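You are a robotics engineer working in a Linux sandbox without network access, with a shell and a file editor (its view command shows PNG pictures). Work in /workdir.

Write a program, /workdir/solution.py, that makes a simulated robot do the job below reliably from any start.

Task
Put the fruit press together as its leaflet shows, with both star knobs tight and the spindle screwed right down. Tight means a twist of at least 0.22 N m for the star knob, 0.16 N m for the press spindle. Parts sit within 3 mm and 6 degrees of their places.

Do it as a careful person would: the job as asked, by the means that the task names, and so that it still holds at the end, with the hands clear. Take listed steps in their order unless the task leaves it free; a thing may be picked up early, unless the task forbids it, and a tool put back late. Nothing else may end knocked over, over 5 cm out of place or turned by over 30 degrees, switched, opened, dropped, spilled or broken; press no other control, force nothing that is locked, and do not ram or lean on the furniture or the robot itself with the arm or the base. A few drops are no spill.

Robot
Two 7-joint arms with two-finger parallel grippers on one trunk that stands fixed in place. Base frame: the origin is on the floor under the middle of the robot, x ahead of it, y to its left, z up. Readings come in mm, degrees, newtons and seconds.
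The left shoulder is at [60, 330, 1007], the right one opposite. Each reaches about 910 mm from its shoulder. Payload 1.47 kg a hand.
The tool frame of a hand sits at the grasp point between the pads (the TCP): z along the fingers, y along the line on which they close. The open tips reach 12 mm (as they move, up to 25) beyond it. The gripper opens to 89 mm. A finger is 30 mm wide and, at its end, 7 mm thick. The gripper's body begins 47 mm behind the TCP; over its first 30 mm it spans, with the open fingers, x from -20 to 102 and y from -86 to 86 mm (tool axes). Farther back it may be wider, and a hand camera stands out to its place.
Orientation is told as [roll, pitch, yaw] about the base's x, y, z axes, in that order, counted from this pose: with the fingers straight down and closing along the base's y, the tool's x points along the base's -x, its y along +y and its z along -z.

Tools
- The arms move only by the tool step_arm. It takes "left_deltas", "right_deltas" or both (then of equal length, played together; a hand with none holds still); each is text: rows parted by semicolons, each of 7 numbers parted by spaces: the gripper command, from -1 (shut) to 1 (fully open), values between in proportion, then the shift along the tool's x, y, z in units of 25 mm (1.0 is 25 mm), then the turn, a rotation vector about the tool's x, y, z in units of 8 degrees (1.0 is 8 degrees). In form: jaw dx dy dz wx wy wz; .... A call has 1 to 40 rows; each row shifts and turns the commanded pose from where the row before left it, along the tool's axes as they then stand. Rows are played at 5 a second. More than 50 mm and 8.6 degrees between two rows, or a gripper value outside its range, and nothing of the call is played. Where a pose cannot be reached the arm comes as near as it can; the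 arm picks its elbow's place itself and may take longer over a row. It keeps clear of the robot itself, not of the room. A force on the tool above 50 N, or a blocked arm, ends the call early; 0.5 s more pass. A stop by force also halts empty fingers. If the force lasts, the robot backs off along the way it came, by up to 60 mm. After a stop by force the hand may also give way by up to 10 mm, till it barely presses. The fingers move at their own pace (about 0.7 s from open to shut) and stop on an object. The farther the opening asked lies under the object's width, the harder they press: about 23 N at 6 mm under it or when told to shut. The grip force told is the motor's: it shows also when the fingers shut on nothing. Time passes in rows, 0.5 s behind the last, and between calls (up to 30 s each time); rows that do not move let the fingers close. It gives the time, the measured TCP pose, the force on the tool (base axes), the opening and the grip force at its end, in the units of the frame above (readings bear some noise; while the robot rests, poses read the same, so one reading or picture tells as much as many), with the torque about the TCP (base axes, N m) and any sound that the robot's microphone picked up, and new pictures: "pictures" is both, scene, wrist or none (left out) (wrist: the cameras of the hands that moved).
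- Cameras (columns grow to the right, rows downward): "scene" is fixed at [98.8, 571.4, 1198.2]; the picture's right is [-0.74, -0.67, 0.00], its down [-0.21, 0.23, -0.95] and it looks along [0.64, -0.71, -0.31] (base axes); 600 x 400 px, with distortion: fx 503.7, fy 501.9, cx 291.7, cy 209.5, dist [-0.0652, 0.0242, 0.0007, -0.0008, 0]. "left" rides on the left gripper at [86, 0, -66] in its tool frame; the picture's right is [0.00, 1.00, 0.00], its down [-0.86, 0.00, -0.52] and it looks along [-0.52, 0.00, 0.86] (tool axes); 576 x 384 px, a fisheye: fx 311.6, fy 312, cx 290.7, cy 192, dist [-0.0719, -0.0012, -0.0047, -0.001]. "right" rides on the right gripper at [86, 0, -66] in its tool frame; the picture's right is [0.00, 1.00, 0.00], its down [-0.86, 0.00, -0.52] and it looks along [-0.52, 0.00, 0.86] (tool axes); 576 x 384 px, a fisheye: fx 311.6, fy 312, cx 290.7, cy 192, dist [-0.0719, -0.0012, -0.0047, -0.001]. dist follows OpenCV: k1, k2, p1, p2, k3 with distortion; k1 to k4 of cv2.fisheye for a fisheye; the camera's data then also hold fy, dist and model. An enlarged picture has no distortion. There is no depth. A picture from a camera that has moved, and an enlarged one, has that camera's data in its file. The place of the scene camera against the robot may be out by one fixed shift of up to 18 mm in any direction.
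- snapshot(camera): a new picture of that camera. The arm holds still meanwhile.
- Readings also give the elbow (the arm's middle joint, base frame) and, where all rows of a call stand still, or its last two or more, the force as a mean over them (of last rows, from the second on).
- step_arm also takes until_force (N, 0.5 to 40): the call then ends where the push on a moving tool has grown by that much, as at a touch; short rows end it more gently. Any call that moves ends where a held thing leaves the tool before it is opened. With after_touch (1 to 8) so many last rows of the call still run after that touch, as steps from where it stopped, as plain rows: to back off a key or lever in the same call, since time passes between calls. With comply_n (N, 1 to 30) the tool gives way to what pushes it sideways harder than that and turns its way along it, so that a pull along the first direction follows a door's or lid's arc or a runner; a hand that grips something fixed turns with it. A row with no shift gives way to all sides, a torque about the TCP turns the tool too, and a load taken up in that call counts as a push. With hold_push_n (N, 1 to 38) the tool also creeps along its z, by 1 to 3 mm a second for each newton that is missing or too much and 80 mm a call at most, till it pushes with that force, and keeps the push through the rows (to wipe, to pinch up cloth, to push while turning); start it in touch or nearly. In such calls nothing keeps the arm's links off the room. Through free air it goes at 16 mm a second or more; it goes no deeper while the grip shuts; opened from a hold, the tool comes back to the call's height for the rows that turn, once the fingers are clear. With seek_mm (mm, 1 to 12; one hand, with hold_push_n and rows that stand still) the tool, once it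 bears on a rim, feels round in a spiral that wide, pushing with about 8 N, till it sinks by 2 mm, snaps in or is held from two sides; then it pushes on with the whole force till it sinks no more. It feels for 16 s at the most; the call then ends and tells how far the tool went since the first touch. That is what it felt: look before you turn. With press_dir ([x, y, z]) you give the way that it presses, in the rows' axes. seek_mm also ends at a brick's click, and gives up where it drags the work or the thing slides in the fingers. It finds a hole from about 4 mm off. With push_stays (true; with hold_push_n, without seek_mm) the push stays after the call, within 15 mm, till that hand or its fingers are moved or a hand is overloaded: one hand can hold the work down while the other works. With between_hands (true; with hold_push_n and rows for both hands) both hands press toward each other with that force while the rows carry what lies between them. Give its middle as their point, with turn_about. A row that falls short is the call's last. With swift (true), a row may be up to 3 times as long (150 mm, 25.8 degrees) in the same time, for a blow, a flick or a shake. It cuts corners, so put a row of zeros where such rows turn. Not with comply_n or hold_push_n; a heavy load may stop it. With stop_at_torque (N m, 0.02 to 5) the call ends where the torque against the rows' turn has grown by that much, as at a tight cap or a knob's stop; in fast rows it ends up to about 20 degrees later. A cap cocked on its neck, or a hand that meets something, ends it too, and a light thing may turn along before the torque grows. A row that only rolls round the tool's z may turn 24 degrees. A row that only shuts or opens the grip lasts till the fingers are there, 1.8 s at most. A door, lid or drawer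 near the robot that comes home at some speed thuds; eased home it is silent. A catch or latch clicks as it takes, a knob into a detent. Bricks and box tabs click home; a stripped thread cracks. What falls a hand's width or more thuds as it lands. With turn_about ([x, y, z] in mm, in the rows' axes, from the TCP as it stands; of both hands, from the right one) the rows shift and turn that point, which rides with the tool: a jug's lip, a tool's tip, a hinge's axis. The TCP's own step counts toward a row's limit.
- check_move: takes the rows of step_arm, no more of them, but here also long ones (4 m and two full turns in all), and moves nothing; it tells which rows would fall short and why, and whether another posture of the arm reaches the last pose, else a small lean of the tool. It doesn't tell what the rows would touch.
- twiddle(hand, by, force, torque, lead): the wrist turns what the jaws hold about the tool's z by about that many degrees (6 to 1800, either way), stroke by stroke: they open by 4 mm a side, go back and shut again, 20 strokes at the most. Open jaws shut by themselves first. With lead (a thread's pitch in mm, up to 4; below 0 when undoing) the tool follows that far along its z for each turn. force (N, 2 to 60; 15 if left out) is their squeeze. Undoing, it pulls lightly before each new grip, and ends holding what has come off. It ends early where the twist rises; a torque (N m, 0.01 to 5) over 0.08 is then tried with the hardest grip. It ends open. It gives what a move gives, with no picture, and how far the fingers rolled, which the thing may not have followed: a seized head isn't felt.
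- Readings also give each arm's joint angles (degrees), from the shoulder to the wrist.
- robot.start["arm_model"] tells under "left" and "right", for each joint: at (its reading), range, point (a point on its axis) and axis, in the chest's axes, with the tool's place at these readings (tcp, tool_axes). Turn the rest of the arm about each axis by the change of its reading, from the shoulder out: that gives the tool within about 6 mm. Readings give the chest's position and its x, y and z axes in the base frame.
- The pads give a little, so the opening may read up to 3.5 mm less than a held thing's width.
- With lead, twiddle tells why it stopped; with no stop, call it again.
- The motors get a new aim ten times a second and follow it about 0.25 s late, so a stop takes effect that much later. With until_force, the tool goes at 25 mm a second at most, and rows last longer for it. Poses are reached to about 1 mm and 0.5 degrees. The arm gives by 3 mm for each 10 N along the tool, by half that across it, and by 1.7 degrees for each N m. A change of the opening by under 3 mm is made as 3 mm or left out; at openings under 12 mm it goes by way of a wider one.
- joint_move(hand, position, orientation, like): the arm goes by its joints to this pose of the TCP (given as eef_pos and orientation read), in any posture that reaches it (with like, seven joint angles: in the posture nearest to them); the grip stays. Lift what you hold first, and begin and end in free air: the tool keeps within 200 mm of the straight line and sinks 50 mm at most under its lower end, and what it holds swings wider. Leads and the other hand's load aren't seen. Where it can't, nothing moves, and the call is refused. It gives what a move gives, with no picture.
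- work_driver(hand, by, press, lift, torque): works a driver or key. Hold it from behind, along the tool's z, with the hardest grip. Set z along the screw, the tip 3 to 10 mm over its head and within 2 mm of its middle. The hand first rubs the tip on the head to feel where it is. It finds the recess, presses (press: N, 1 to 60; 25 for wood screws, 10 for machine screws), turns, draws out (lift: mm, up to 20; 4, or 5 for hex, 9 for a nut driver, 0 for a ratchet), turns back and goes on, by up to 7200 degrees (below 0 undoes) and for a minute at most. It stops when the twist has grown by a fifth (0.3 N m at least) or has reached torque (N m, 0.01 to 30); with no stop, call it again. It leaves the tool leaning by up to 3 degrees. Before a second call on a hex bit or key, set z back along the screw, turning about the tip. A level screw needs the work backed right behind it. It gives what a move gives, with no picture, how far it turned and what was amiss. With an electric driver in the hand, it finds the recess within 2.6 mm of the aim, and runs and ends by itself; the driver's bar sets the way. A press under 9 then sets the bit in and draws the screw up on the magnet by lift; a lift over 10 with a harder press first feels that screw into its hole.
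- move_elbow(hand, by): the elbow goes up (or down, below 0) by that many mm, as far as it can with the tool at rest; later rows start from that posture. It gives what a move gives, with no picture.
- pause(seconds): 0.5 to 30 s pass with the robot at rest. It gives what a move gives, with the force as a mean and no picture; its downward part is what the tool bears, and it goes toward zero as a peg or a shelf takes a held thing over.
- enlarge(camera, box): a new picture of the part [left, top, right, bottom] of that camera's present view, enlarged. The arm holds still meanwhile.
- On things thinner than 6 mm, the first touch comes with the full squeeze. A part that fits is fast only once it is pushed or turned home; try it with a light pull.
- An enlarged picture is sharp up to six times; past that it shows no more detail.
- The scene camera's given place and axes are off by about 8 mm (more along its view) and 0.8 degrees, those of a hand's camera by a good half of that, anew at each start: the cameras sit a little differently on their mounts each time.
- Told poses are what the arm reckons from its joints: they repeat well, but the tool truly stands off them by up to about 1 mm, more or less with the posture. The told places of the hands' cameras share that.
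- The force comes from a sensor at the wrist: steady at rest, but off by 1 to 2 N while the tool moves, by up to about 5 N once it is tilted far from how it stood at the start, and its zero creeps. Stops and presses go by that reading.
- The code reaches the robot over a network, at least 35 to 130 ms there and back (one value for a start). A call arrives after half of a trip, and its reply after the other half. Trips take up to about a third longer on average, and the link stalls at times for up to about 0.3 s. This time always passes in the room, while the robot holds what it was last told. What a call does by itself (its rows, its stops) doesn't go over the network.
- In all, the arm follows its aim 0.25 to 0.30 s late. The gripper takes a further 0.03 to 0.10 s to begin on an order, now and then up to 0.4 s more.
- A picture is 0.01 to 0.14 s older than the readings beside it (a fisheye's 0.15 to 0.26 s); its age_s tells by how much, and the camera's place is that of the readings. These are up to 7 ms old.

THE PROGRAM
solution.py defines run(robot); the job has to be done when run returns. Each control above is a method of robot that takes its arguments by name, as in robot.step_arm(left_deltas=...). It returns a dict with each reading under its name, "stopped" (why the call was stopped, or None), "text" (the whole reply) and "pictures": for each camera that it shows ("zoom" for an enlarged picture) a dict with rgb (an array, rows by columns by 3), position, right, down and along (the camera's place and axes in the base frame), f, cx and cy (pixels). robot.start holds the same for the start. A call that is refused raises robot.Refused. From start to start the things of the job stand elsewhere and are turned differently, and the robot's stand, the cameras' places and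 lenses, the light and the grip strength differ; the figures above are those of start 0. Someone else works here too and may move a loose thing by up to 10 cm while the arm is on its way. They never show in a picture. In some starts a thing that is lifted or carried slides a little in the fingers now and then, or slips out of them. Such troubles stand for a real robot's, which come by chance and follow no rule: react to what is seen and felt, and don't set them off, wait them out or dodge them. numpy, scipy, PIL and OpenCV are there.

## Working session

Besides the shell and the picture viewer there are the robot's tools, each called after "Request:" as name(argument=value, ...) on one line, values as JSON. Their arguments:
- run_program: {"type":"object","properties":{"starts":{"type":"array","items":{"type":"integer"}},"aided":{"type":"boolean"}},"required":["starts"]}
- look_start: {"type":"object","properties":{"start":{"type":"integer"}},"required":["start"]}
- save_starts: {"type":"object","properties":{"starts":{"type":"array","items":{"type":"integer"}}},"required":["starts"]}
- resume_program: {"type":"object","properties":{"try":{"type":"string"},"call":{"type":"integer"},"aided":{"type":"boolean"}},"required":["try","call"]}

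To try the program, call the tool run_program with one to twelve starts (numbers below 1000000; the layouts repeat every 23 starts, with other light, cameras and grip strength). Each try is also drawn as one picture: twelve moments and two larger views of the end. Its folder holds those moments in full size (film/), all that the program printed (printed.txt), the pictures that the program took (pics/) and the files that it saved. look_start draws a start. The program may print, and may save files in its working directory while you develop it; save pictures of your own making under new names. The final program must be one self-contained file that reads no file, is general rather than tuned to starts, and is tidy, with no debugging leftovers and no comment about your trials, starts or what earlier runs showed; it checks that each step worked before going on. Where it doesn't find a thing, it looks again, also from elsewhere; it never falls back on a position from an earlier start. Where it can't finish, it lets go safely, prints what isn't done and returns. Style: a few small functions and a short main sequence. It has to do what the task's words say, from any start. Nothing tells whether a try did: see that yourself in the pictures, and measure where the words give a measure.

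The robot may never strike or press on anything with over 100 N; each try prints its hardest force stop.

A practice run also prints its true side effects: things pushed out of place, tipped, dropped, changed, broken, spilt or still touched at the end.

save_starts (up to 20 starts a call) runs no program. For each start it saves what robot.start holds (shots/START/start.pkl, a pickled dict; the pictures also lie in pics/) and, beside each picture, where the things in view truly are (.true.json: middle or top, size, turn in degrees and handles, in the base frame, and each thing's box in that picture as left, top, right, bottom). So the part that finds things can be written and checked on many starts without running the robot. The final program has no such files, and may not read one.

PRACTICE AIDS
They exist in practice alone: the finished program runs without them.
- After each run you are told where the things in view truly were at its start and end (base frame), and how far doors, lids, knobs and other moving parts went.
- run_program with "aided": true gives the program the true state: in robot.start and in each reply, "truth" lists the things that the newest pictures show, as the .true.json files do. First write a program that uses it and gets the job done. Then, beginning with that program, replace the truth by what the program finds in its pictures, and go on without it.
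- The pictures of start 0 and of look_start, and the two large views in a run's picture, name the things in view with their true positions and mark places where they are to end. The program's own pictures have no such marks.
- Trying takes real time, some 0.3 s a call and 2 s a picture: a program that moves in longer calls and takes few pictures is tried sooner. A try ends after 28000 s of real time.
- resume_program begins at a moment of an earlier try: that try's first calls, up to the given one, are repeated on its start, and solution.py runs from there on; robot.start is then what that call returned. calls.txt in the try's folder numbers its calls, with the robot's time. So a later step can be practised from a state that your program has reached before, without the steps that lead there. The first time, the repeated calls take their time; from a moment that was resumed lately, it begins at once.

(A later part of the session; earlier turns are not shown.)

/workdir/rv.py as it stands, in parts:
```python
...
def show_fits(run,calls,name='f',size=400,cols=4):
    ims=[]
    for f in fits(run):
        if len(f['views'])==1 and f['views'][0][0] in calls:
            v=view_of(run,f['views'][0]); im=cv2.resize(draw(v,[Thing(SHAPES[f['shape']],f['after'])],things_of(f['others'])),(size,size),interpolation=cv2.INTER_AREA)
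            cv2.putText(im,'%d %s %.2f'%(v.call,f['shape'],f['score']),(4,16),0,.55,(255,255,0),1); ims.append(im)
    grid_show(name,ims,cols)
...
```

```bash
cd /workdir && cat src/3_vision.py src/5_find.py; cat hooks/spy.py hooks/full.py; cat rv.py t7.py lg.sh
```

```text
# ---------------------------------------------------------------- measuring in pictures

# The middle and spread of brightness, red over green and green over blue, as logarithms relative to the table.
COLOURS = {"table": ((-0.05, 0, 0), (0.35, 0.05, 0.08)), "red": ((-0.9, 0.8, -0.1), (0.6, 0.3, 0.15)),
           "wood": ((-0.65, 0.24, 0.16), (0.45, 0.08, 0.13)), "pale wood": ((-0.25, 0.18, 0.22), (0.4, 0.09, 0.11)),
           "brass": ((-0.3, 0.19, 0.7), (0.5, 0.15, 0.3)), "steel": ((0.1, -0.05, -0.15), (0.6, 0.07, 0.08)),
           "black": ((-1.9, -0.05, -0.1), (0.9, 0.15, 0.17)), "slate": ((-0.95, 0.04, -0.04), (0.35, 0.07, 0.09)),
           "paper": ((0.35, -0.02, -0.13), (0.3, 0.07, 0.1))}


class View:
    """An enlarged picture from a hand's camera."""

    def __init__(self, picture, arm):
        self.arm, self.rgb = arm, picture["rgb"]
        self.f, self.centre = picture["f"], np.array([picture["cx"], picture["cy"]])
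        self.told = shift(*picture["position"])
        self.told[:3, :3] = np.column_stack([picture["right"], picture["down"], picture["along"]])
        self.hand = Thing(hand_shape(round(arm.width)), arm.pose)
        lab = cv2.cvtColor(cv2.GaussianBlur(self.rgb.astype(np.float32) / 255, (0, 0), 0.9), cv2.COLOR_RGB2Lab)
        self.slopes = [cv2.Sobel(lab, -1, *axis, scale=1 / 8) for axis in ((1, 0), (0, 1))]

    @property
    def camera(self):
        return self.told @ self.arm.mount

    def project(self, points):
        local = moved(inv(self.camera), points)
        return self.centre + self.f * local[..., :2] / np.maximum(local[..., 2:], 5)

    def sample(self, image, points):
        """The image's values where the points (rows by columns) show; zero outside."""
        return cv2.remap(image, self.project(points).astype(np.float32), None, cv2.INTER_LINEAR)

    def uncovered(self, things):
        """One where neither the hand nor any of the things covers the picture, else zero."""
        mask = np.ones(self.rgb.shape[:2], np.float32)
        for thing in [self.hand, *things]:
            for solid in thing.shape.solids:
                outline = cv2.convexHull(self.project(moved(thing.pose, solid.corners)).astype(np.int32))
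                cv2.polylines(cv2.fillConvexPoly(mask, outline, 0), [outline], True, 0, 13 if thing is self.hand else 3)
        return mask

    @cached_property
    def colours(self):
        """For each named colour, how much each pixel is like it."""
        logs = np.log(cv2.GaussianBlur(self.rgb.astype(np.float32), (0, 0), 0.8) + 4)
        level = raster(self.camera[2, 3] - 450)[::4, ::4]
        pixels = self.sample(logs, level)[self.sample(self.uncovered([]), level) > 0.99]
        pixels = pixels[np.argsort(pixels.sum(axis=1))]
        logs -= np.median(pixels[int(0.45 * len(pixels)):int(0.7 * len(pixels))], axis=0)
        tones = np.dstack([logs.mean(axis=2), logs[..., 0] - logs[..., 1], logs[..., 1] - logs[..., 2]])
        return {name: np.exp(-0.5 * (((tones - middle) / spread) ** 2).sum(axis=2)).astype(np.float32)
                for name, (middle, spread) in COLOURS.items()}

    def hidden(self, points, things):
        """Which points are out of the picture, or behind the hand or one of the things."""
        pixels, eye = self.project(points), self.camera[:3, 3]
        hidden = (pixels.min(axis=1) < 4) | (pixels.max(axis=1) > len(self.rgb) - 5)
        rays = (points - eye) / norm(points - eye, axis=1, keepdims=True)
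        for thing in [self.hand, *things]:
            near = ~hidden & (norm(np.cross(rays, thing.middle - eye), axis=1) < thing.shape.radius)
            if near.any():
                hidden[near] = thing.hides(points[near], eye)
        return hidden

    def outline(self, thing, others, count=260):
        """Points on the thing's visible outline, their outward normals in the picture, and the visible share."""
        edges = []
        for solid in thing.shape.solids:
            if solid.seen:
                corners = moved(thing.pose, solid.corners)
                loop = corners[cv2.convexHull(self.project(corners).astype(np.float32), returnPoints=False)[:, 0]]
                edges.append(np.stack([loop, np.roll(loop, -1, axis=0)], axis=1))
        edges = np.vstack(edges)
        along = np.diff(self.project(edges), axis=1)[:, 0]
        length = np.minimum(norm(along, axis=1), 2 * len(self.rgb))
        ends = np.cumsum(length)
        marks = np.arange(1, ends[-1], max(2.5, ends[-1] / 5 / count))
        which = np.searchsorted(ends, marks)
        points = edges[which, 1] + ((ends[which] - marks) / length[which])[:, None] * (edges[which, 0] - edges[which, 1])
        normals = along[which, ::-1] * (1, -1) / norm(along[which], axis=1, keepdims=True)
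        own = np.flatnonzero(~thing.hides(points, self.camera[:3, 3]))
        keep = own[~self.hidden(points[own], others)]
        share = len(keep) / max(len(own), 1)
        keep = keep[::len(keep) // count + 1]
        return points[keep], normals[keep], share

    def edge_strength(self, points, normals, offsets):
        """How sharply the colour changes across the outline (0 to 1), at these offsets along its normals."""
        at = (self.project(points)[:, None] + offsets[:, None] * normals[:, None]).astype(np.float32)
        dx, dy = (cv2.remap(slope, at, None, cv2.INTER_CUBIC) for slope in self.slopes)
        nx, ny = normals[:, 0, None, None], normals[:, 1, None, None]
        change = np.maximum(norm(dx * nx + dy * ny, axis=2) - norm(dx * ny - dy * nx, axis=2), 0)
        return change / (change + 1.5)

    def rates(self, points, normals, frame):
        """How far each outline point moves along its normal for a unit step along and about the frame's axes."""
        pixels = self.project(points)
        steps = (frame @ nudge(step) @ inv(frame) for step in 0.1 * np.eye(6))
        return np.column_stack([10 * ((self.project(moved(step, points)) - pixels) * normals).sum(axis=1) for step in steps])


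def best_grid_step(strength_at, rates, spans):
    """The step within the spans that lays an outline on the most edges; the grid's spacing, also in pixels."""
    pixels = spans * np.sqrt((rates ** 2).mean(axis=0))
    blur = 1.0
    while np.prod(2 * (pixels / blur).round() + 1) > 7000:
        blur *= 1.15
    counts = (pixels / blur).round().astype(int)
    steps = np.array(list(itertools.product(*(np.linspace(-s, s, 2 * n + 1) if n else [0] for s, n in zip(spans, counts)))))
    offsets = (steps @ rates.T).round().astype(int)
    reach = np.abs(offsets).max() + 1
    strength = strength_at(np.arange(-reach, reach + 1.0)).astype(np.float32)
    strength = cv2.dilate(strength, np.ones((1, 2 * int(blur / 1.6) + 1)))
    strength = cv2.GaussianBlur(strength, (0, 1), 0.5 * blur, sigmaY=0.1)
    score = strength[np.arange(len(rates)), offsets + reach].mean(axis=1)
    score -= 0.01 * ((steps / np.maximum(spans, 1e-9)) ** 2).sum(axis=1)
    return steps[score.argmax()], spans / np.maximum(counts, 1), blur


def nearest_edges(strength_at, reach):
    """For each outline point the offset of the likeliest edge within reach, and that edge's strength."""
    offsets = np.arange(-reach - 0.25, reach + 0.5, 0.25)
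    strength = strength_at(offsets)
    inner = strength[:, 1:-1]
    peaks = inner * (inner >= strength[:, :-2]) * (inner > strength[:, 2:])
    best = (peaks * np.exp(-0.7 * (offsets[1:-1] / reach) ** 2)).argmax(axis=1)
    return offsets[1:-1][best], peaks[np.arange(len(peaks)), best]


Match = namedtuple("Match", "pose score share weight")


def fit(views, thing, spans, others=(), frame=None):
    """Lays the thing's outline on the pictures' edges, by steps within spans along and about the frame's axes.

    The score tells how much of the visible outline lies on edges, the share how much of the outline is visible,
    and the weight (a matrix) how well each step is known.
    """
    frame = shift(*thing.middle) if frame is None else frame
    others = [other for other in others if other is not thing]
    spans, total, trial = np.array(spans, float), np.zeros(6), Thing(thing.shape, thing.pose)
    free, search, blur = spans > 0, spans, np.inf
    for reach in (None, None, None, 3.0, 2.0, 2.0):
        if reach is None and blur < 1.6:
            continue
        outlines = [(view, *view.outline(trial, others)) for view in views]
        share = max(outline[3] for outline in outlines)
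        outlines = [outline[:3] for outline in outlines if len(outline[1]) >= 12]
        if not outlines:
            return Match(thing.pose, 0.0, 0.0, None)
        rates = np.vstack([view.rates(points, normals, frame @ nudge(total)) for view, points, normals in outlines])

        def strength_at(offsets):
            return np.vstack([view.edge_strength(points, normals, offsets) for view, points, normals in outlines])

        if reach is None:
            step, spacing, blur = best_grid_step(strength_at, rates, search)
            total, search = total + step, np.minimum(1.5 * spacing, spans)
        else:
            offsets, strength = nearest_edges(strength_at, reach)
            step, prior = np.zeros(free.sum()), 4 / spans[free] ** 2
            trust = 20 * len(outlines) / len(rates) / (0.15 + 0.05 * (rates[:, :3] ** 2).sum(axis=1).mean())
            for _ in range(5):
                misses = offsets - rates[:, free] @ step
                weighted = trust * rates[:, free].T * strength ** 2 / (1 + (misses / 0.9) ** 2)
                weight = weighted @ rates[:, free] + np.diag(prior)
                step = np.linalg.solve(weight, weighted @ offsets - prior * total[free])
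            total[free] += step
        trial.pose = frame @ nudge(total) @ inv(frame) @ thing.pose
    return Match(trial.pose, float(np.mean(np.minimum(strength / 0.55, 1) * (np.abs(misses) < 1.4))), share, weight)


# ---------------------------------------------------------------- telling things by their colours

CELL = 2.5


def raster(z):
    """The table top's area at the level z, as rows by columns of points."""
    x, y = np.meshgrid(np.arange(440, 1030, CELL), np.arange(-740, 580, CELL), indexing="ij")
    return np.dstack([x, y, np.full_like(x, z)])


class Overview:
    """Some wide pictures, laid over one another at any level, with the known things left out."""

    def __init__(self, views, table, things):
        self.masks, self.table, self.maps = {view: view.uncovered(things) for view in views}, table, {}

    def colour_map(self, colour, height):
        if (colour, height) not in self.maps:
            level = raster(self.table + height)
            like, seen, _ = sum(view.sample(np.dstack([view.colours[colour] * mask, mask, mask]), level)
                                for view, mask in self.masks.items()).transpose(2, 0, 1)
            self.maps[colour, height] = np.pad((like + 0.03) / (seen + 0.2), 100)
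        return self.maps[colour, height]

    def scores(self, shape, pose):
        """How well the shape's marks agree with the pictures, for this pose shifted to each cell."""
        rows, columns = raster(0).shape[:2]
        product = 1
        for colour, points in shape.marks:
            cells = (moved(pose, points) / (CELL, CELL, 3)).round().astype(int) + (100, 100, 0)
            product = product * sum(self.colour_map(colour, 3 * k)[i:i + rows, j:j + columns] for i, j, k in cells) / len(cells)
        return product ** (1 / len(shape.marks))

    def candidates(self, shape, rest, count, around=None):
        """The likeliest poses and their scores, for a shape that rests as given and may be turned any way."""
        period = shape.period if tilt_of(rest) < 1 else 360
        turns = [turn("z", a) @ rest for a in np.arange(0, period, np.clip(600 / shape.radius, 3, 15))]
        scores = np.array([self.scores(shape, pose) for pose in turns])
        best, level, found = scores.max(axis=0), raster(self.table), []
        if around is not None:
            best[norm(level[..., :2] - around[:2], axis=2) > 170] = 0
        for _ in range(count):
            i, j = np.unravel_index(best.argmax(), best.shape)
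            found.append((shift(*level[i, j]) @ turns[scores[:, i, j].argmax()], best[i, j]))
            best[norm(level - level[i, j], axis=2) < 20] = 0
        return found


# ---------------------------------------------------------------- finding the things

UPRIGHT = np.eye(4)
# The ways in which a thing may rest on the table, where upright is not the only one.
RESTS = {SPINDLE: [shift(z=4), shift(z=14) @ turn("y", 90) @ turn("z", 90) @ shift(z=-67)]}


def look_down(bench, arm, x, y):
    """A wide picture from high over this place."""
    tool = shift(x, y, bench.table + 340) @ pointing(0, 31)
    while not np.isfinite(arm.strain(shift(15) @ tool)):
        tool = shift(*0.03 * (arm.shoulder + (450, 0, 0) - tool[:3, 3]) * (1, 1, 0)) @ tool
    bench.move(arm, tool, 0)
    return arm.picture(moved(arm.pose @ CAMERA, (0, 0, 400)), 1000)


def survey(bench, offset=0):
    """Looks over the whole table."""
    return [look_down(bench, arm, x + offset, np.sign(arm.shoulder[1]) * (y - offset))
            for arm in bench.arms for x, y in ((700, 550), (570, 400), (700, 240), (570, 90))]


def yaw_span(thing, degrees):
    """How far to search a thing's turn about the upright; not at all for a round one."""
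    return degrees if thing.shape.period > 15 or tilt_of(thing.pose) > 45 else 0


def find(bench, views, shape, around=None):
    """The best match for the shape that is none of the known things, or None."""
    overview, reach = Overview(views, bench.table, bench.things), 4 + shape.radius / 20
    best, least = None, 0.22
    for rest in RESTS.get(shape, [UPRIGHT]):
        for pose, likeness in overview.candidates(shape, rest, 4, around):
            if likeness > least:
                thing = Thing(shape, pose)
                match = fit(views, thing, (reach, reach, 0, 0, 0, yaw_span(thing, 36 if shape is KNOB else 9)), bench.things)
                quality = likeness * match.score * min(2 * match.share, 1)
                if match.score > 0.45 and quality > least:
                    best, least = Thing(shape, match.pose), quality
    return best


def look_round(bench, arm, thing):
    """Pictures of a thing from four sides."""
    views, heading = [], bearing(thing.middle - arm.shoulder)
    for aside, lean in ((-50, 38), (0, 10), (50, 38), (0, 45)):
        axes = pointing(heading + aside, lean)
        tool = shift(*thing.pose[:3, 3] + 40 * UP - moved(axes @ CAMERA, (0, 0, 340))) @ axes
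        while not np.isfinite(arm.strain(turn("z", heading) @ shift(12) @ turn("z", -heading) @ tool)):
            tool = turn("z", heading) @ shift(-8) @ turn("z", -heading) @ tool
        bench.move(arm, tool, 0)
        views.append(arm.picture(thing.pose[:3, 3] + 60 * UP, 200))
    return views


def calibrate(bench, base, views, spans):
    """Finds how each camera sits on its hand, and with that where the base truly stands."""
    frame = shift(*base.middle)
    matches = [(view, match) for view in views for match in [fit([view], base, spans, bench.things)] if match.score > 0.45]
    if any(sum(view.arm is arm for view, _ in matches) < 3 for arm in bench.arms):
        raise Trouble("the base is not seen well enough")
    play = np.diag(np.repeat([0.6, 0.06], 3) ** 2)
    scales = [np.linalg.cholesky(inv(inv(match.weight) + play)).T for _, match in matches]

    def unpack(values):
        mounts = dict(zip(bench.arms, map(nudge, values[:12].reshape(2, 6))))
        return mounts, frame @ shift(*values[12:15]) @ turn("z", values[15]) @ inv(frame) @ base.pose

    def misses(values):
        mounts, pose = unpack(values)
        seen = (view.camera @ inv(view.told @ mounts[view.arm]) @ pose @ inv(match.pose) for view, match in matches)
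        steps = [scale @ step_between(frame, move @ frame) for scale, move in zip(scales, seen)]
        return np.r_[np.ravel(steps), values[:12] / np.tile(np.repeat([5, 0.5], 3), 2)]

    mounts, base.pose = unpack(least_squares(misses, np.zeros(16), loss="soft_l1", f_scale=2).x)
    for arm in bench.arms:
        arm.mount = mounts[arm]
    bench.table = base.pose[2, 3]


def take_stock(bench, views):
    """Adds those things to the bench that are still unknown and show in the views."""
    for shape, count in ((LEAFLET, 1), (RACK, 1), (HOOP, 1), (PLATE, 1), (BEAM, 1), (SPINDLE, 1), (STAND, 1),
                         (SLEEVE, 2), (KNOB, 2)):
        for _ in range(count - sum(thing.shape is shape for thing in bench.things)):
            thing = find(bench, views, FULL_RACK if shape is RACK else shape)
            if not thing:
                break
            bench.things.append(Thing(shape, thing.pose))
            if shape is RACK:
                bench.things += [Thing(STAVE, thing.pose @ slot) for slot in SLOTS]
            if shape is SPINDLE and tilt_of(thing.pose) < 45 and not bench.all(STAND):
                under = fit(views, Thing(STAND, raised(thing.pose, -4)), (1, 1, 0, 0, 0, 90), bench.things)
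                bench.things.append(Thing(STAND, under.pose))


def get_bearings(bench):
    """Finds the base, calibrates the cameras on it, and finds everything else."""
    for arm in bench.arms:
        arm.swing_to(bench.parking(arm))
    views = survey(bench)
    base = find(bench, views, BASE) or find(bench, survey(bench, 50), BASE)
    if not base:
        raise Trouble("the base is not found")
    base.pose = base.pose @ turn("z", 180 * (base.pose[0, 0] < 0))
    bench.things.append(base)
    close_views = [view for arm in bench.arms[::-1] for view in look_round(bench, arm, base)]
    calibrate(bench, base, close_views, (14, 14, 14, 1.2, 1.2, 1.5))
    take_stock(bench, views)
    calibrate(bench, base, close_views, (3, 3, 3, 0.6, 0.6, 0.6))
import pickle, time, os, sys, traceback, json
SHAPES={s.name:s for s in(BASE,STAVE,RACK,HOOP,PLATE,SLEEVE,BEAM,KNOB,SPINDLE,STAND,LEAFLET)}
LOGF=None; FITS=[]; CALL=[0]; PICS={}
def log(*a):
    global LOGF
    if LOGF is None: LOGF=open('log.txt','w')
    print('[%d]'%CALL[0],*a,file=LOGF,flush=True)
def r1(v,n=1): return '['+' '.join('%.*f'%(n,x) for x in np.ravel(v))+']'
class Spy:
    def __init__(s,r): s.r=r; s.start=r.start; s.Refused=r.Refused; s.last=r.start
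    def __getattr__(s,n):
        def f(**k):
            CALL[0]+=1
            try: r=getattr(s.r,n)(**k)
            except s.r.Refused as e: log('REFUSED',n,e); raise
            if 'left_eef_pos' in r: s.last=r
            if n=='enlarge': r['pictures']['zoom']['call']=CALL[0]; s.truth=r.get('truth')
            elif n in('step_arm','joint_move','pause','twiddle'):
                for side in('left','right'):
                    if side+'_deltas' in k or k.get('hand')==side:
                        known=('time','chest','left_','right_','left joints','right joints')
                        extra=[l for l in r['text'].split('\n') if not l.startswith(known) and not l.startswith('truth')]
                        log('   ',side[0],'t%.0f'%r['time'],len(k.get(side+'_deltas','').split(';')),{a:b for a,b in k.items() if 'deltas' not in a and n=='step_arm' and a!='press_dir'} or '',r1(r[side+'_eef_pos']),r1(r[side+'_orientation']),'F',r1(r[side+'_wrist_force']),'T',r1(r[side+'_wrist_torque'],2),'w',r[side+'_width'],'j',r1(r[side+'_joint angles'],0),*extra)
            return r
        return f
_View=View.__init__
def _vi(s,picture,arm): _View(s,picture,arm); s.call=picture.get('call'); s.width=arm.width; s.tool=arm.pose
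View.__init__=_vi
def dumpthings(things): return [(t.shape.name,t.pose,t.fitted) for t in things]
_fit=fit
def fit(views,thing,spans,others=(),frame=None):
    t=time.time(); m=_fit(views,thing,spans,others,frame); F=shift(*thing.middle) if frame is None else frame
    step=step_between(F,m.pose@inv(thing.pose)@F)
    if len(views)==1 or m.score>.4: log('  fit',thing.shape.name,'pics',views[0].call,len(views),'at',r1(m.pose[:3,3]),'step',r1(step),'of',r1(spans,0),'score %.2f share %.2f'%(m.score,m.share),'%.1fs'%(time.time()-t))
    FITS.append(dict(views=[(v.call,v.arm.side,v.tool,v.width,v.arm.mount) for v in views],shape=thing.shape.name,before=thing.pose,after=m.pose,spans=spans,frame=frame,others=dumpthings(o for o in others if o is not thing),score=m.score,share=m.share))
    return m
def save(bench,name=None):
    pickle.dump(dict(things=dumpthings(bench.things),table=bench.table,call=CALL[0],active=bench.active and bench.active.side,
        arms={a.side:dict(mount=a.mount,opening=a.opening,shoulder=a.shoulder,lens=a.lens if name else None) for a in bench.arms}),open(name or 'state_%d.pkl'%CALL[0],'wb'))
    pickle.dump(FITS,open('fits.pkl','wb'))
def inventory(bench):
    return ' '.join('%s(%.0f,%.0f|%.0f%s)'%(t.shape.name[-5:],*t.pose[:2,3],bearing(t.pose[:,0]),'L'*int(tilt_of(t.pose)>45)) for t in bench.things if t.shape is not STAVE)
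def desc(b,p):
    g=p.grip; t=p.take.pose@g.pose; u=p.put.pose@g.pose; lean=180-tilt_of(g.pose); tip=moved(g.pose,(-15,0,finger_reach(g.width)))
    return '%s %s w%2d lean%2d corner(%.0f %.0f %.0f) take(%.0f %.0f h%.0f c%.1f) put(%.0f %.0f %.0f h%.0f c%.1f) total %.1f'%(p.take.thing.shape.name,p.arm.side[0],g.width,round(lean),*tip,*p.take.pose[:2,3],wrapped(heading_of(t)),p.take.cost,*p.put.pose[:3,3],wrapped(heading_of(u)),p.put.cost,p.cost)
_take=take
def take(bench,plan):
    log('TAKE',desc(bench,plan)); return _take(bench,plan)
_put_in=put_in
def put_in(bench,shape,goal):
    for t in bench.all(shape,True):
        if norm(t.pose[:2,3]-goal.pose[:2,3])<5: return t
    save(bench); log('PUT_IN',shape.name,r1(goal.pose[:3,3]),'real %.0f'%(time.time()-T0))
    t=_put_in(bench,shape,goal); save(bench); log('DONE',shape.name); return t
_fit2=fit
def fit(views,thing,spans,others=(),frame=None):
    m=_fit2(views,thing,spans,others,frame); tr=getattr(views[0].arm.robot,'truth',None)
    if tr and len(views)==1:
        c=moved(m.pose,thing.shape.middle); n=[t for t in tr if thing.shape.name.split()[-1] in t['name']]
        if n:
            t=min(n,key=lambda t:norm(c-t['centre'])); log('      truth-fit',r1(t['centre']-c),'tilt',t['tilt'],'vs %.1f'%tilt_of(m.pose),'yaw %.1f'%wrapped(t['yaw']-bearing(m.pose[:,0]),180))
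    return m
_tw=Arm.twist
def twist(s,axis):
    v=_tw(s,axis); log('      twist %.3f'%v); return v
Arm.twist=twist
T0=time.time()
def restore(robot,path):
    W=pickle.load(open(path,'rb')); s0=pickle.load(open('/workdir/shots/0/start.pkl','rb')); W0=pickle.load(open(os.path.join(os.path.dirname(path),'world.pkl'),'rb'))
    robot.start=dict(robot.start,arm_model=s0['arm_model'],pictures={k:W0['arms'][k]['lens'] for k in('left','right')})
    bench=Bench(robot); bench.table=W['table']; CALL[0]=W['call']
    for n,p,f in W['things']: t=Thing(SHAPES[n],p); t.fitted=f; bench.things.append(t)
    for a in bench.arms:
        a.mount=W['arms'][a.side]['mount']; a.opening=W['arms'][a.side]['opening']
        if a.side==W['active']: bench.active=a
    return bench
_run=run; _gb=get_bearings; _Bench=Bench
def run(robot):
    global Bench,get_bearings
    robot=Spy(robot); cfg=json.load(open('/workdir/tmp/cfg.json')) if os.path.exists('/workdir/tmp/cfg.json') else {}
    bench=restore(robot,cfg['state']) if robot.start['time']>0 else _Bench(robot)
    Bench=lambda r:bench
    def gb(b):
        if not b.things: _gb(b)
        log(inventory(b)); log('table',b.table,[r1(step_between(np.eye(4),a.mount),2) for a in b.arms]); save(b,'world.pkl')
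    get_bearings=gb
    key=[str(int(t['centre'][0])) for t in robot.start.get('truth',[]) if 'hoop' in t['name']]
    STEPS[:]=[s for s in STEPS if s[0] not in cfg.get('skip',[])+cfg.get(key[0] if key else '',[])]
    try: _run(robot)
    except Exception as e: log(traceback.format_exc()); print('FAIL',repr(e))
    save(bench); log('END real %.0f'%(time.time()-T0))
"""replay views of a run"""
from ba import *
import json,glob
SHAPES={s.name:s for s in list(globals().values()) if isinstance(s,Shape) and s is not FULL_RACK}
def things_of(d):
    out=[]
    for n,p,f in d: t=Thing(SHAPES[n],p); t.fitted=f; out.append(t)
    return out
@lru_cache(None)
def picmap(run):
    calls=[int(l.split()[0]) for l in open(run+'/calls.txt') if 'enlarge' in l]
    files=sorted(glob.glob(run+'/pics/*_zoom.png'),key=lambda f:int(f.split('/')[-1].split('_')[0]))
    return dict(zip(calls[::-1],files[::-1]))
def view_of(run,rec,mount=None):
    call,side,tool,width,m=rec; p=dev.load(picmap(run)[call]); a=FA(); a.side=side; a.pose=tool; a.width=width; a.mount=m if mount is None else mount
    v=View(p,a); v.call=call; return v
def fits(run): return pickle.load(open(run+'/fits.pkl','rb'))
def survey_of(run):
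    W=pickle.load(open(run+'/world.pkl','rb')); F=fits(run)
    return W,[view_of(run,r,W['arms'][r[1]]['mount']) for r in F[0]['views']]
class R: pass
def bench_of(W,things=True):
    r=R(); r.start=pickle.load(open('shots/0/start.pkl','rb')); b=Bench(r); b.table=W['table']
    if things: b.things=things_of(W['things'])
    return b
def show_fits(run,calls,name='f',size=400,cols=4):
    ims=[]
    for f in fits(run):
        if len(f['views'])==1 and f['views'][0][0] in calls:
            v=view_of(run,f['views'][0]); im=cv2.resize(draw(v,[Thing(SHAPES[f['shape']],f['after'])],things_of(f['others'])),(size,size),interpolation=cv2.INTER_AREA)
            cv2.putText(im,'%d %s %.2f'%(v.call,f['shape'],f['score']),(4,16),0,.55,(255,255,0),1); ims.append(im)
    grid_show(name,ims,cols)
def grid_show(name,ims,cols=4):
    cols=min(cols,len(ims)); ims=ims+[np.zeros_like(ims[0])]*(-len(ims)%cols)
    dev.show(name,np.vstack([np.hstack(ims[i:i+cols]) for i in range(0,len(ims),cols)]))
from data import *
import sys
Wd=pickle.load(open('tmp/worlds.pkl','rb'))
SH=dict(base=BASE,rack=RACK,leaflet=LEAFLET,hoop=HOOP,plate=PLATE,beam=BEAM,sleeve=SLEEVE,knob=KNOB,spindle=SPINDLE,stand=STAND,stave=STAVE)
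class R: pass
def mk(s,dy=0):
    r=R(); r.start=pickle.load(open(f'shots/{s}/start.pkl','rb')); b=Bench(r)
    b.things=[Thing(SH[k.rstrip('0123456789')],shift(y=dy)@p) for k,p in Wd[s].items()]; return b
def desc(b,p):
    g=p.grip; t=p.take.pose@g.pose; u=p.put.pose@g.pose; lean=180-tilt_of(g.pose); tip=moved(g.pose,(-15,0,finger_reach(g.width)))
    return '%s w%2d lean%2d corner(%4.0f %3.0f %3.0f) take(%4.0f %4.0f h%4.0f c%.1f gap%.1f) put(h%4.0f c%.1f gap%.1f z%.0f) total %.1f'%(p.arm.side[0],g.width,round(lean),*tip,*p.take.pose[:2,3],wrapped(heading_of(t)),p.take.cost,b.clearance(p.arm,t,g.opening,p.take.thing),wrapped(heading_of(u)),p.put.cost,b.clearance(p.arm,u,g.opening,p.take.thing),p.put.pose[2,3],p.cost)
def do(b,name,things,goal):
    t=time.time(); p=b.plan(things,goal)
    if name in('30','-30','-60','60','spind') or not p: print(name.ljust(6),desc(b,p) if p else 'NONE','%.1fs'%(time.time()-t))
    th=p.take.thing if p else things[0]; th.pose=goal.pose; th.fitted=True
    if p: b.active=p.arm
if __name__=='__main__':
  order=[0,-60,60,-30,-90,-120,30,-150,90,120,150,180]
  for s,dy in((0,0),(4,50),(3,0),(5,0),(6,0),(4,0)):
    b=mk(s,dy); B=b.all(BASE)[0].pose; print('start',s,B[:3,3])
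    for a in order: do(b,str(a),b.all(STAVE),Goal(None,B@turn('z',a)@shift(60,0,27)@turn('z',90),112,19,(0,5,9,14)))
    do(b,'hoop',b.all(HOOP),Goal(None,B@shift(z=113),40,14,(0,5,9)))
    do(b,'plate',b.all(PLATE),Goal(None,B@shift(z=46),105,85))
    for y in(118,-118): do(b,'sleeve',b.all(SLEEVE),Goal(None,B@shift(0,y,100),106,92))
    do(b,'beam',b.all(BEAM),Goal(None,B@shift(z=160)@turn('z',90),46,32))
    for y in(118,-118): do(b,'knob',b.all(KNOB),Goal(None,B@shift(0,y,191),18,0,(0,),60))
    do(b,'spind',b.all(SPINDLE),Goal(None,B@shift(z=152),52,36,(0,),60))
#!/bin/bash
# lg.sh run from to : log lines between calls, joints cut
awk -v a=${2:-37} -v b=${3:-99999} '{n=substr($1,2)+0; if($1 !~ /^\[/) n=last; last=n; if(n>=a && n<=b) print}' runs/$1/log.txt | sed -E 's/ j \[[^]]*\]//; s/ +/ /g; s/ of \[[^]]*\]//; s/ [0-9.]+s$//' | cut -c1-${4:-230}
```

```bash
cd /workdir && ls runs | tail -8; ls runs/013_start0; wc -l runs/013_start0/log.txt; ./lg.sh 013_start0 60 400 170 | tail -190 | cut -c1-170 | head -120
```

```text
012_start0
012_start2
012_start7
012_start8
013_start0
013_start2
013_start7
013_start8
calls.txt
film
film.png
fits.pkl
log.txt
pics
printed.txt
solution.py
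state_126.pkl
state_201.pkl
state_207.pkl
state_36.pkl
state_51.pkl
state_67.pkl
state_84.pkl
world.pkl
285 runs/013_start0/log.txt
[60] fit sleeve pics 60 1 at [726.4 -83.1 945.7] step [0.9 -0.6 -1.4 0.2 -0.1 -0.1] score 0.84 share 0.91
[60] truth-fit [-0.2 -234.9 -105.7] tilt 0 vs 0.3 yaw -64.5
[61] fit base pics 61 1 at [726.8 -200.4 739.9] step [0.7 -0.2 0.0 0.0 0.0 0.2] score 0.87 share 0.59
[62] l t108 2 [722.8 -70.5 1006.6] [0.1 29.7 105.4] F [-0.5 0.7 -0.9] T [-0.13 -0.06 0.02] w 22.0
[63] l t109 1 {'until_force': 6} [722.8 -72.2 998.9] [0.3 30.2 105.0] F [-0.4 0.8 -0.4] T [-0.11 -0.04 0.02] w 22.0
[64] l t117 35 {'until_force': 5} [722.3 -71.0 901.5] [0.3 30.1 105.5] F [-0.4 0.7 0.5] T [-0.15 -0.07 0.03] w 22.0 stopped in row 35 (left hand): the force on the tool c
[65] l t118 1 [722.3 -71.0 901.4] [0.3 30.1 105.5] F [-0.6 0.8 -0.1] T [-0.13 -0.07 0.03] w 38.1
[66] l t120 6 [721.3 -70.6 956.7] [0.2 30.1 105.5] F [-0.8 0.5 -0.5] T [-0.11 -0.10 0.05] w 38.1
[67] fit sleeve pics 67 1 at [725.9 -82.8 840.9] step [0.2 -0.6 1.0 0.1 -0.0 0.0] score 0.92 share 0.86
[67] truth-fit [0.1 -235.2 -0.9] tilt 0 vs 0.1 yaw -64.2
[67] DONE sleeve
[67] PUT_IN crossbeam [726.1 -200.3 899.9] real 236
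[67] TAKE crossbeam r w36 lean30 corner(-11 0 4) take(540 -157 h87 c2.0) put(726 -200 900 h90 c2.1) total 5.2
[68] l t124 17 [620.4 539.2 1081.6] [-0.1 25.0 -179.8] F [0.2 -0.3 -0.4] T [0.01 0.01 0.01] w 38.1
[69] r t128 13 [540.3 -165.9 827.0] [0.0 30.0 -93.0] F [-0.3 0.3 0.0] T [-0.02 -0.04 -0.02] w 52.4
[70] fit crossbeam pics 70 1 at [541.5 -155.4 739.8] step [1.2 1.5 0.0 0.0 0.0 0.1] score 0.99 share 0.92
[70] truth-fit [-1.5 -0.6 -0.0] tilt 0 vs 0.0 yaw 0.2
[71] r t129 4 [540.0 -166.3 812.0] [0.0 30.0 -93.6] F [-0.2 0.4 0.3] T [-0.04 -0.03 -0.01] w 52.4
[72] r t132 6 {'until_force': 6} [541.4 -165.3 772.7] [0.1 30.0 -93.0] F [-0.1 0.2 0.4] T [-0.03 -0.02 0.00] w 52.4
[73] r t133 1 [541.8 -165.9 772.5] [0.0 30.1 -93.1] F [-0.3 -0.2 0.6] T [0.16 -0.07 0.03] w 36.1
[74] r t135 5 [541.9 -165.5 797.9] [0.0 30.0 -93.1] F [-0.2 0.4 -1.7] T [-0.06 -0.02 -0.01] w 36.1
[75] r t138 12 [725.8 -210.0 978.6] [0.1 30.0 -89.7] F [-0.1 0.6 -1.8] T [-0.09 -0.02 0.00] w 36.1
[76] fit crossbeam pics 76 1 at [726.6 -200.1 946.0] step [0.0 0.7 -0.3 -0.2 0.2 -0.1] score 0.82 share 0.65
[76] truth-fit [-0.5 -0.8 -0.3] tilt 0 vs 0.4 yaw -0.3
[76] fit crossbeam pics 76 1 at [726.6 -200.2 946.7] step [0.4 0.7 -1.0 -0.2 0.0 -0.1] score 0.81 share 0.64
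[76] truth-fit [-0.5 -0.8 -1.0] tilt 0 vs 0.3 yaw -0.3
[77] fit base pics 77 1 at [726.2 -199.2 739.9] step [0.0 1.1 -0.0 0.0 0.0 -0.0] score 0.92 share 0.36
[78] r t140 2 [725.6 -209.0 978.7] [-0.4 29.7 -89.9] F [-0.3 0.4 -1.7] T [-0.08 -0.05 -0.01] w 36.1
[79] r t141 1 {'until_force': 6} [725.4 -207.9 971.8] [0.1 29.9 -90.1] F [-0.2 0.5 -1.7] T [-0.06 -0.04 -0.01] w 36.1
[80] r t144 16 {'until_force': 5} [725.1 -208.6 946.5] [-0.6 29.5 -90.1] F [1.2 3.1 -2.9] T [-0.11 -0.05 -0.13] w 36.1 stopped in row 11 (right hand): the force on the to
[81] r t163 1 {'hold_push_n': 6, 'seek_mm': 4} [725.6 -206.4 928.5] [-1.1 31.0 -89.7] F [-0.2 0.9 4.8] T [0.15 -0.09 0.08] w 36.1 the right tool went since the first touc
[82] r t165 1 [725.5 -206.5 928.4] [-1.1 30.9 -89.6] F [-0.3 0.5 0.2] T [-0.06 -0.05 -0.01] w 51.7
[83] r t167 6 [725.6 -206.3 980.4] [-1.3 30.6 -89.8] F [-0.4 0.3 0.1] T [-0.03 -0.05 -0.01] w 51.7
[84] fit crossbeam pics 84 1 at [726.2 -200.0 901.1] step [0.1 0.2 1.2 -0.0 0.1 0.4] score 0.91 share 0.85
[84] truth-fit [-1.2 -1.0 -1.3] tilt 0 vs 0.1 yaw -0.6
[84] DONE crossbeam
[84] PUT_IN star knob [725.7 -82.3 930.9] real 345
[84] TAKE star knob r w33 lean30 corner(11 -0 5) take(546 -425 h-99 c2.2) put(726 -82 931 h45 c0.5) total 2.8
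[85] r t173 26 [545.9 -413.9 827.8] [0.1 29.8 80.9] F [0.4 -0.6 -0.3] T [0.05 0.05 -0.04] w 45.5
[86] fit star knob pics 86 1 at [543.7 -424.0 739.8] step [-2.1 0.6 0.0 0.0 0.0 0.2] score 0.71 share 1.00
[87] r t175 4 [546.1 -413.4 813.7] [0.1 29.8 81.0] F [0.7 -0.5 -0.5] T [0.03 0.10 -0.06] w 45.5
[88] r t178 7 {'until_force': 6} [545.7 -414.4 773.3] [-0.3 30.1 80.3] F [0.3 -0.5 0.0] T [0.07 0.05 -0.04] w 45.5
[89] r t179 1 [545.7 -414.4 773.5] [-0.3 30.1 80.3] F [0.3 -0.6 -0.1] T [0.07 0.05 -0.04] w 34.1
[90] r t180 5 [545.2 -414.2 798.2] [-0.3 30.1 80.3] F [0.9 -0.5 -0.5] T [0.04 0.11 -0.08] w 34.1
[91] r t185 22 [719.2 -88.8 981.1] [-0.2 29.9 -134.8] F [0.1 1.2 -0.5] T [-0.10 -0.03 -0.06] w 34.1
[92] fit star knob pics 92 1 at [726.4 -82.6 947.6] step [-0.1 0.7 -0.1 -0.3 -0.1 0.0] score 0.60 share 0.90
[92] fit star knob pics 92 1 at [725.2 -84.2 945.8] step [-0.6 0.8 1.0 -0.4 -3.6 -0.0] score 0.72 share 0.90
[93] fit base pics 93 1 at [726.8 -200.4 739.9] step [0.7 -0.2 0.0 0.0 0.0 -0.2] score 0.90 share 0.49
[94] r t187 2 [718.8 -88.3 980.4] [-0.4 33.6 -134.9] F [0.1 0.6 -0.7] T [-0.03 -0.03 -0.02] w 34.1
[95] r t188 1 {'until_force': 6} [718.9 -88.6 972.5] [-0.5 33.6 -135.0] F [-0.1 0.5 -0.6] T [-0.03 -0.03 -0.03] w 34.1
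[96] r t189 4 {'until_force': 5} [719.5 -88.9 964.9] [-0.4 34.2 -135.4] F [-0.3 0.9 2.3] T [-0.01 -0.03 -0.04] w 34.1
[97] r t192 11 {'stop_at_torque': 0.25} [718.0 -78.8 965.0] [-0.2 34.4 165.0] F [0.6 -0.3 3.7] T [-0.07 0.00 -0.06] w 34.1
[98] r t193 1 [718.1 -78.8 965.0] [-0.2 34.2 165.1] F [1.0 0.4 1.7] T [-0.05 0.01 -0.06] w 34.1
[99] r t194 1 [717.9 -79.0 965.3] [-0.1 34.1 165.2] F [0.9 0.4 -1.1] T [-0.06 0.02 -0.06] w 34.1
[100] r t195 1 [718.0 -78.8 968.3] [-0.1 34.1 165.1] F [0.7 0.4 -1.1] T [-0.07 0.01 -0.06] w 34.1
[101] r t196 1 [718.1 -78.9 970.3] [-0.2 34.1 165.1] F [0.7 0.5 -1.2] T [-0.07 0.00 -0.07] w 34.1
[102] r t197 3 [717.8 -78.6 983.7] [-0.2 34.2 165.1] F [0.9 0.7 -1.3] T [-0.09 0.01 -0.09] w 34.1
[103] r t199 9 [717.6 -89.2 983.9] [-0.5 33.6 -135.1] F [0.1 0.4 -0.6] T [-0.02 -0.02 -0.02] w 34.1
[104] fit star knob pics 104 1 at [725.4 -82.9 949.1] step [0.2 0.2 0.1 -0.1 -0.0 -0.0] score 0.73 share 0.90
[104] fit star knob pics 104 1 at [725.0 -83.4 949.2] step [1.1 0.2 0.2 -0.1 -2.3 -0.1] score 0.76 share 0.91
[105] fit base pics 105 1 at [726.8 -200.7 739.9] step [0.7 -0.4 0.0 0.0 0.0 -0.1] score 0.96 share 0.46
[106] r t201 2 [718.8 -88.9 983.8] [-0.5 33.5 -135.1] F [0.1 0.7 -0.6] T [-0.04 -0.02 -0.04] w 34.1
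[107] r t202 2 {'until_force': 6} [718.7 -89.0 972.0] [-0.4 34.0 -135.1] F [0.1 1.0 -0.4] T [-0.10 -0.01 -0.05] w 34.1
[108] r t204 4 {'until_force': 5} [718.9 -88.9 964.3] [-0.4 34.1 -134.6] F [0.1 0.4 0.4] T [-0.05 -0.02 -0.03] w 34.1 stopped in row 4 (right hand): the force on the tool
[109] r t207 11 {'stop_at_torque': 0.25} [716.0 -79.2 964.4] [-0.1 33.8 165.2] F [-2.4 -0.4 1.3] T [-0.12 0.02 -0.09] w 34.1
[110] r t208 1 [716.1 -79.2 964.5] [-0.1 33.6 165.3] F [-1.9 -0.3 -1.4] T [-0.10 0.06 -0.08] w 34.1
[111] r t209 1 [717.1 -78.7 967.4] [-0.2 33.8 165.3] F [0.6 0.3 -1.1] T [-0.05 -0.01 -0.05] w 34.1
[112] r t209 1 [717.1 -78.6 969.4] [-0.2 33.7 165.4] F [0.6 0.5 -1.3] T [-0.07 -0.02 -0.06] w 34.1
[113] r t210 1 [717.2 -78.7 971.2] [-0.2 33.7 165.4] F [0.4 0.3 -1.0] T [-0.04 -0.02 -0.05] w 34.1
[114] r t212 3 [716.9 -78.8 984.4] [-0.2 33.8 165.4] F [0.8 0.5 -1.3] T [-0.07 0.00 -0.07] w 34.1
[115] r t214 9 [717.8 -88.2 982.7] [-0.8 33.8 -134.9] F [0.0 0.6 -0.5] T [-0.04 -0.02 -0.03] w 34.1
[116] fit star knob pics 116 1 at [725.7 -81.6 948.0] step [0.2 0.1 0.1 -0.0 -0.0 0.0] score 0.70 share 0.90
[116] fit star knob pics 116 1 at [724.7 -82.5 948.6] step [2.7 -0.0 0.1 -0.0 -5.7 0.0] score 0.91 share 0.91
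[117] fit base pics 117 1 at [726.7 -200.6 739.9] step [0.6 -0.3 0.0 0.0 0.0 -0.1] score 0.95 share 0.45
[118] r t216 2 [717.3 -90.4 981.3] [-0.3 39.4 -135.1] F [0.1 0.5 -0.9] T [0.01 -0.05 -0.03] w 34.1
[119] r t217 2 {'until_force': 6} [717.0 -91.0 971.8] [-0.7 39.4 -135.0] F [0.5 0.3 -1.0] T [0.01 0.01 -0.01] w 34.1
[120] r t218 5 {'until_force': 5} [716.7 -90.5 962.2] [-0.5 39.4 -135.0] F [-0.1 0.6 1.4] T [-0.03 -0.06 -0.05] w 34.1
[121] r t222 11 {'stop_at_torque': 0.25} [713.2 -78.7 962.1] [-0.4 39.7 165.2] F [-3.0 -1.7 3.1] T [-0.21 0.10 -0.07] w 34.1
[122] r t222 1 [713.2 -78.8 962.1] [-0.4 39.7 165.2] F [-1.6 -0.7 0.2] T [-0.20 0.04 -0.10] w 34.1
[123] r t223 1 [713.3 -78.8 962.1] [-0.4 39.6 165.2] F [-1.5 -0.8 -3.6] T [-0.15 0.06 -0.09] w 34.1
[124] r t224 1 [714.1 -78.0 964.0] [-0.4 39.5 165.2] F [1.1 0.6 -0.9] T [-0.07 0.03 -0.09] w 46.0
[125] r t226 6 [714.0 -77.5 1018.6] [-0.4 39.5 165.2] F [1.0 0.7 -1.1] T [-0.09 0.00 -0.10] w 46.0
[126] fit star knob pics 126 1 at [725.4 -82.7 928.9] step [-0.3 -0.5 -1.9 0.0 -0.1 0.4] score 0.95 share 1.00
[126] DONE star knob
[127] r t230 14 [727.1 -94.5 1019.9] [-0.3 40.2 -87.0] F [-0.3 0.3 0.2] T [-0.02 -0.03 -0.01] w 46.0
[128] r t233 7 {'until_force': 6} [726.6 -95.0 964.2] [0.2 39.7 -86.7] F [-0.2 0.1 0.7] T [-0.06 -0.03 -0.01] w 46.0
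[129] twist -0.002
[130] r t235 2 {'swift': True} [726.4 -94.8 964.0] [0.3 40.4 -86.6] F [-0.2 0.3 0.8] T [-0.09 -0.03 -0.01] w 46.0
[131] r t236 1 [725.6 -94.8 964.0] [0.2 40.4 -86.6] F [-2.6 -0.7 0.8] T [-0.04 0.02 0.05] w 32.8
[132] r t241 19 {'stop_at_torque': 0.2} [717.5 -72.1 963.7] [0.4 40.0 129.4] F [-5.2 -3.0 0.3] T [-0.05 0.35 -0.13] w 32.8
[133] r t242 1 [717.5 -72.1 963.7] [0.4 40.0 129.4] F [1.2 -0.4 -0.9] T [-0.02 0.06 -0.09] w 46.0
[134] r t245 8 {'swift': True} [727.7 -94.8 963.5] [0.5 40.0 -86.3] F [-0.3 0.4 0.5] T [-0.07 -0.04 -0.02] w 46.0
[135] r t246 1 [726.0 -95.1 963.3] [0.1 39.9 -86.3] F [-6.0 -2.6 1.0] T [-0.06 0.06 0.07] w 32.8
[136] r t250 19 {'stop_at_torque': 0.2} [717.2 -71.9 962.7] [0.4 39.4 128.9] F [-9.7 -2.4 0.0] T [-0.04 0.36 -0.19] w 32.8
[137] r t252 1 [717.2 -72.0 962.7] [0.3 39.4 128.8] F [1.1 -0.2 -0.8] T [-0.04 0.08 -0.09] w 46.0
[138] r t254 8 {'swift': True} [730.3 -94.8 963.6] [1.0 39.7 -85.9] F [0.1 0.3 0.5] T [-0.05 0.01 0.00] w 46.0
[139] r t255 1 [726.0 -93.5 963.8] [0.4 39.7 -85.7] F [-11.8 -3.3 1.7] T [-0.07 -0.10 0.10] w 33.2
[140] r t260 19 {'stop_at_torque': 0.2} [717.8 -72.7 963.1] [0.5 39.5 129.1] F [-11.9 -2.8 2.3] T [-0.05 0.32 -0.16] w 33.2
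[141] r t261 1 [717.7 -72.8 962.9] [0.4 39.5 129.0] F [0.9 0.0 -0.8] T [-0.05 0.04 -0.08] w 46.0
[142] r t264 8 {'swift': True} [731.3 -95.1 961.3] [1.3 40.1 -85.9] F [-0.3 0.1 0.5] T [-0.04 -0.03 -0.03] w 46.0
[143] r t265 1 [725.8 -94.0 962.1] [0.4 40.0 -85.8] F [-13.7 -1.8 1.9] T [-0.05 0.06 0.10] w 33.7
[144] r t270 19 {'stop_at_torque': 0.2} [718.7 -73.1 961.5] [0.4 39.6 128.3] F [-14.7 -3.1 1.2] T [-0.16 0.52 -0.23] w 33.7
[145] r t271 1 [718.6 -73.2 961.6] [0.3 39.6 128.3] F [1.3 -0.2 -1.1] T [-0.05 0.08 -0.09] w 45.5
[146] r t274 8 {'swift': True} [731.9 -95.7 961.5] [1.1 40.0 -85.9] F [-1.1 -0.5 0.9] T [-0.04 -0.03 -0.01] w 46.0
[147] r t275 1 [726.1 -95.5 962.2] [0.2 39.6 -85.6] F [-17.5 -6.6 3.3] T [-0.15 0.40 0.21] w 33.2
[148] r t280 20 {'stop_at_torque': 0.2} [717.9 -72.3 961.4] [-0.1 39.7 128.1] F [-20.8 -6.3 3.8] T [-0.15 0.48 -0.35] w 33.7
[149] r t282 1 [717.8 -72.4 961.3] [-0.1 39.7 128.0] F [0.9 0.1 -0.6] T [-0.06 0.07 -0.08] w 45.5
[150] r t284 8 {'swift': True} [732.1 -94.2 960.5] [1.0 40.2 -85.5] F [-2.2 0.3 0.7] T [-0.04 0.00 0.00] w 46.0
[151] r t285 1 [726.2 -94.5 961.4] [0.1 40.0 -85.4] F [-20.9 -6.2 3.4] T [-0.01 0.18 0.25] w 33.7
[152] r t290 20 {'stop_at_torque': 0.2} [719.6 -74.8 960.2] [0.7 40.0 128.4] F [-18.2 -6.6 3.2] T [-0.26 0.69 -0.24] w 33.2
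[153] r t292 1 [719.5 -74.9 960.1] [0.7 40.0 128.4] F [1.2 -0.2 -0.7] T [-0.02 0.09 -0.10] w 46.4
[154] r t294 8 {'swift': True} [732.2 -92.3 960.1] [1.6 40.8 -85.2] F [-3.4 -0.3 0.1] T [-0.04 0.00 0.01] w 46.9
[155] r t296 1 [725.8 -90.5 960.9] [0.3 40.3 -85.3] F [-19.0 -3.5 2.9] T [-0.10 0.32 0.14] w 33.7
[156] r t300 20 {'stop_at_torque': 0.2} [721.0 -76.5 959.9] [0.0 40.2 128.1] F [-15.5 -7.2 3.6] T [-0.04 0.49 -0.17] w 33.7
[157] r t302 1 [721.6 -75.8 960.0] [0.0 40.1 128.1] F [1.3 -0.3 -0.7] T [-0.01 0.10 -0.08] w 45.5
[158] r t305 8 {'swift': True} [731.1 -93.3 959.0] [1.2 40.5 -86.0] F [-0.2 0.2 0.4] T [-0.04 -0.04 -0.01] w 45.5
[159] r t306 1 [725.6 -90.6 959.3] [0.7 40.2 -85.8] F [-13.4 -2.3 3.4] T [-0.03 0.17 0.07] w 33.2
[160] r t311 19 {'stop_at_torque': 0.2} [720.0 -75.3 959.0] [-0.1 40.0 128.2] F [-9.4 -1.7 -0.8] T [-0.02 0.44 -0.18] w 33.2
[161] r t312 1 [719.9 -75.4 959.1] [-0.2 40.0 128.0] F [1.5 -0.3 -1.1] T [-0.05 0.11 -0.11] w 46.4
[162] r t315 8 {'swift': True} [730.1 -93.4 958.9] [0.2 39.9 -86.0] F [0.0 -0.2 0.6] T [-0.01 -0.01 0.01] w 46.4
```

```bash
cd /workdir && ./lg.sh 013_start0 180 400 190 | grep -v "^ \|File" | head -60; python -c "
from rv import *
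show_fits('runs/013_start0',[86,92,104,116,126],size=360,cols=4)"
```

```text
[180] r t363 19 {'stop_at_torque': 0.2} [718.6 -73.5 954.6] [0.1 39.6 128.6] F [-12.4 -3.4 -0.8] T [0.08 0.34 -0.19] w 33.2
[181] r t364 1 [718.6 -73.6 954.6] [0.0 39.6 128.6] F [1.4 -0.6 -0.7] T [0.02 0.11 -0.08] w 46.4
[182] r t367 8 {'swift': True} [731.0 -95.0 957.6] [1.1 39.9 -86.0] F [-0.4 -0.2 0.6] T [-0.01 -0.05 -0.03] w 46.4
[183] r t368 1 [725.8 -92.4 958.3] [0.4 39.8 -86.0] F [-12.8 -2.7 2.4] T [-0.03 0.10 0.17] w 32.8
[184] r t373 19 {'stop_at_torque': 0.2} [719.0 -74.1 957.3] [0.1 39.8 128.6] F [-12.6 -3.1 3.8] T [-0.01 0.43 -0.14] w 32.8
[185] r t374 1 [718.9 -74.1 957.3] [0.1 39.8 128.6] F [1.2 -0.8 -0.7] T [0.04 0.08 -0.05] w 46.0
[186] r t377 8 {'swift': True} [730.9 -94.7 954.0] [0.9 39.9 -86.0] F [-0.1 -0.3 0.9] T [-0.05 -0.03 0.02] w 46.0
[187] r t378 1 [726.0 -92.8 954.9] [0.3 40.2 -85.5] F [-12.7 -1.6 2.9] T [-0.05 0.08 0.11] w 33.2
[188] r t382 20 {'stop_at_torque': 0.2} [718.8 -74.1 954.0] [0.1 39.7 128.4] F [-12.7 -3.3 1.7] T [0.03 0.38 -0.17] w 32.8
[189] r t384 1 [718.8 -74.2 954.0] [0.0 39.7 128.3] F [1.2 -0.6 -0.8] T [0.01 0.08 -0.05] w 46.0
[190] r t386 8 {'swift': True} [731.3 -95.0 955.9] [1.0 39.5 -86.0] F [0.2 -0.8 0.3] T [0.09 0.01 0.04] w 46.0
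[191] r t388 1 [726.1 -93.6 956.6] [0.2 39.5 -86.0] F [-14.7 -3.7 3.0] T [-0.05 0.11 0.19] w 33.7
[192] r t390 19 {'stop_at_torque': 0.2} [717.7 -92.5 956.9] [-0.3 40.0 -125.6] F [-5.9 -2.2 2.7] T [-0.22 0.07 -0.17] w 33.2 stopped in row 7 (right hand): the torque grew by the amount aske
[193] twist -0.094
[194] r t392 1 [717.0 -92.8 957.0] [0.3 40.0 -126.8] F [-4.1 -1.9 1.8] T [-0.11 -0.12 0.17] w 32.8
[195] twist 0.098
[196] r t394 1 [716.5 -92.7 957.1] [0.4 39.9 -128.0] F [-6.1 -3.4 2.0] T [-0.19 -0.15 0.49] w 32.3
[197] twist 0.262
[198] r t396 1 [716.3 -92.3 957.2] [0.2 40.4 -130.3] F [-4.5 -2.7 2.2] T [-0.13 -0.02 0.35] w 32.8
[199] twist 0.358
[200] r t398 1 [716.3 -92.3 957.2] [0.2 40.3 -130.5] F [0.2 0.3 -0.3] T [0.01 -0.01 0.00] w 46.0
[201] r t400 6 [718.1 -90.6 1011.2] [0.2 40.3 -131.0] F [0.1 0.0 -0.3] T [0.04 -0.01 0.01] w 46.0
[201] PUT_IN star knob [726.5 -318.3 930.9] real 813
[201] TAKE star knob r w33 lean10 corner(15 -0 5) take(715 -422 h5 c0.9) put(726 -318 931 h30 c0.4) total 2.5
[202] r t405 16 [709.3 -423.0 825.7] [0.0 9.7 -175.0] F [-0.1 -0.4 -0.1] T [0.06 -0.01 0.00] w 46.0
[203] fit star knob pics 203 1 at [714.0 -423.3 739.8] step [-0.8 -1.0 0.0 0.0 0.0 -0.6] score 0.73 share 1.00
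[204] r t407 4 [710.3 -423.7 811.8] [-0.1 9.7 -175.0] F [0.5 0.0 -0.3] T [0.01 0.06 0.00] w 46.0
[205] r t409 7 {'until_force': 6} [709.6 -423.3 772.0] [0.0 10.3 -175.4] F [0.0 -0.1 -0.4] T [0.02 -0.02 0.00] w 46.0
[206] r t411 1 [709.6 -423.4 772.1] [0.0 10.3 -175.4] F [0.1 0.1 -0.4] T [-0.01 0.00 0.01] w 33.7
[207] r t413 5 [709.1 -423.7 797.0] [0.0 10.3 -175.4] F [0.1 -0.3 -0.6] T [0.06 0.01 0.01] w 33.7
[207] Traceback (most recent call last):
<run_path>.Trouble: no clear way for the right arm

[207] END real 830
```

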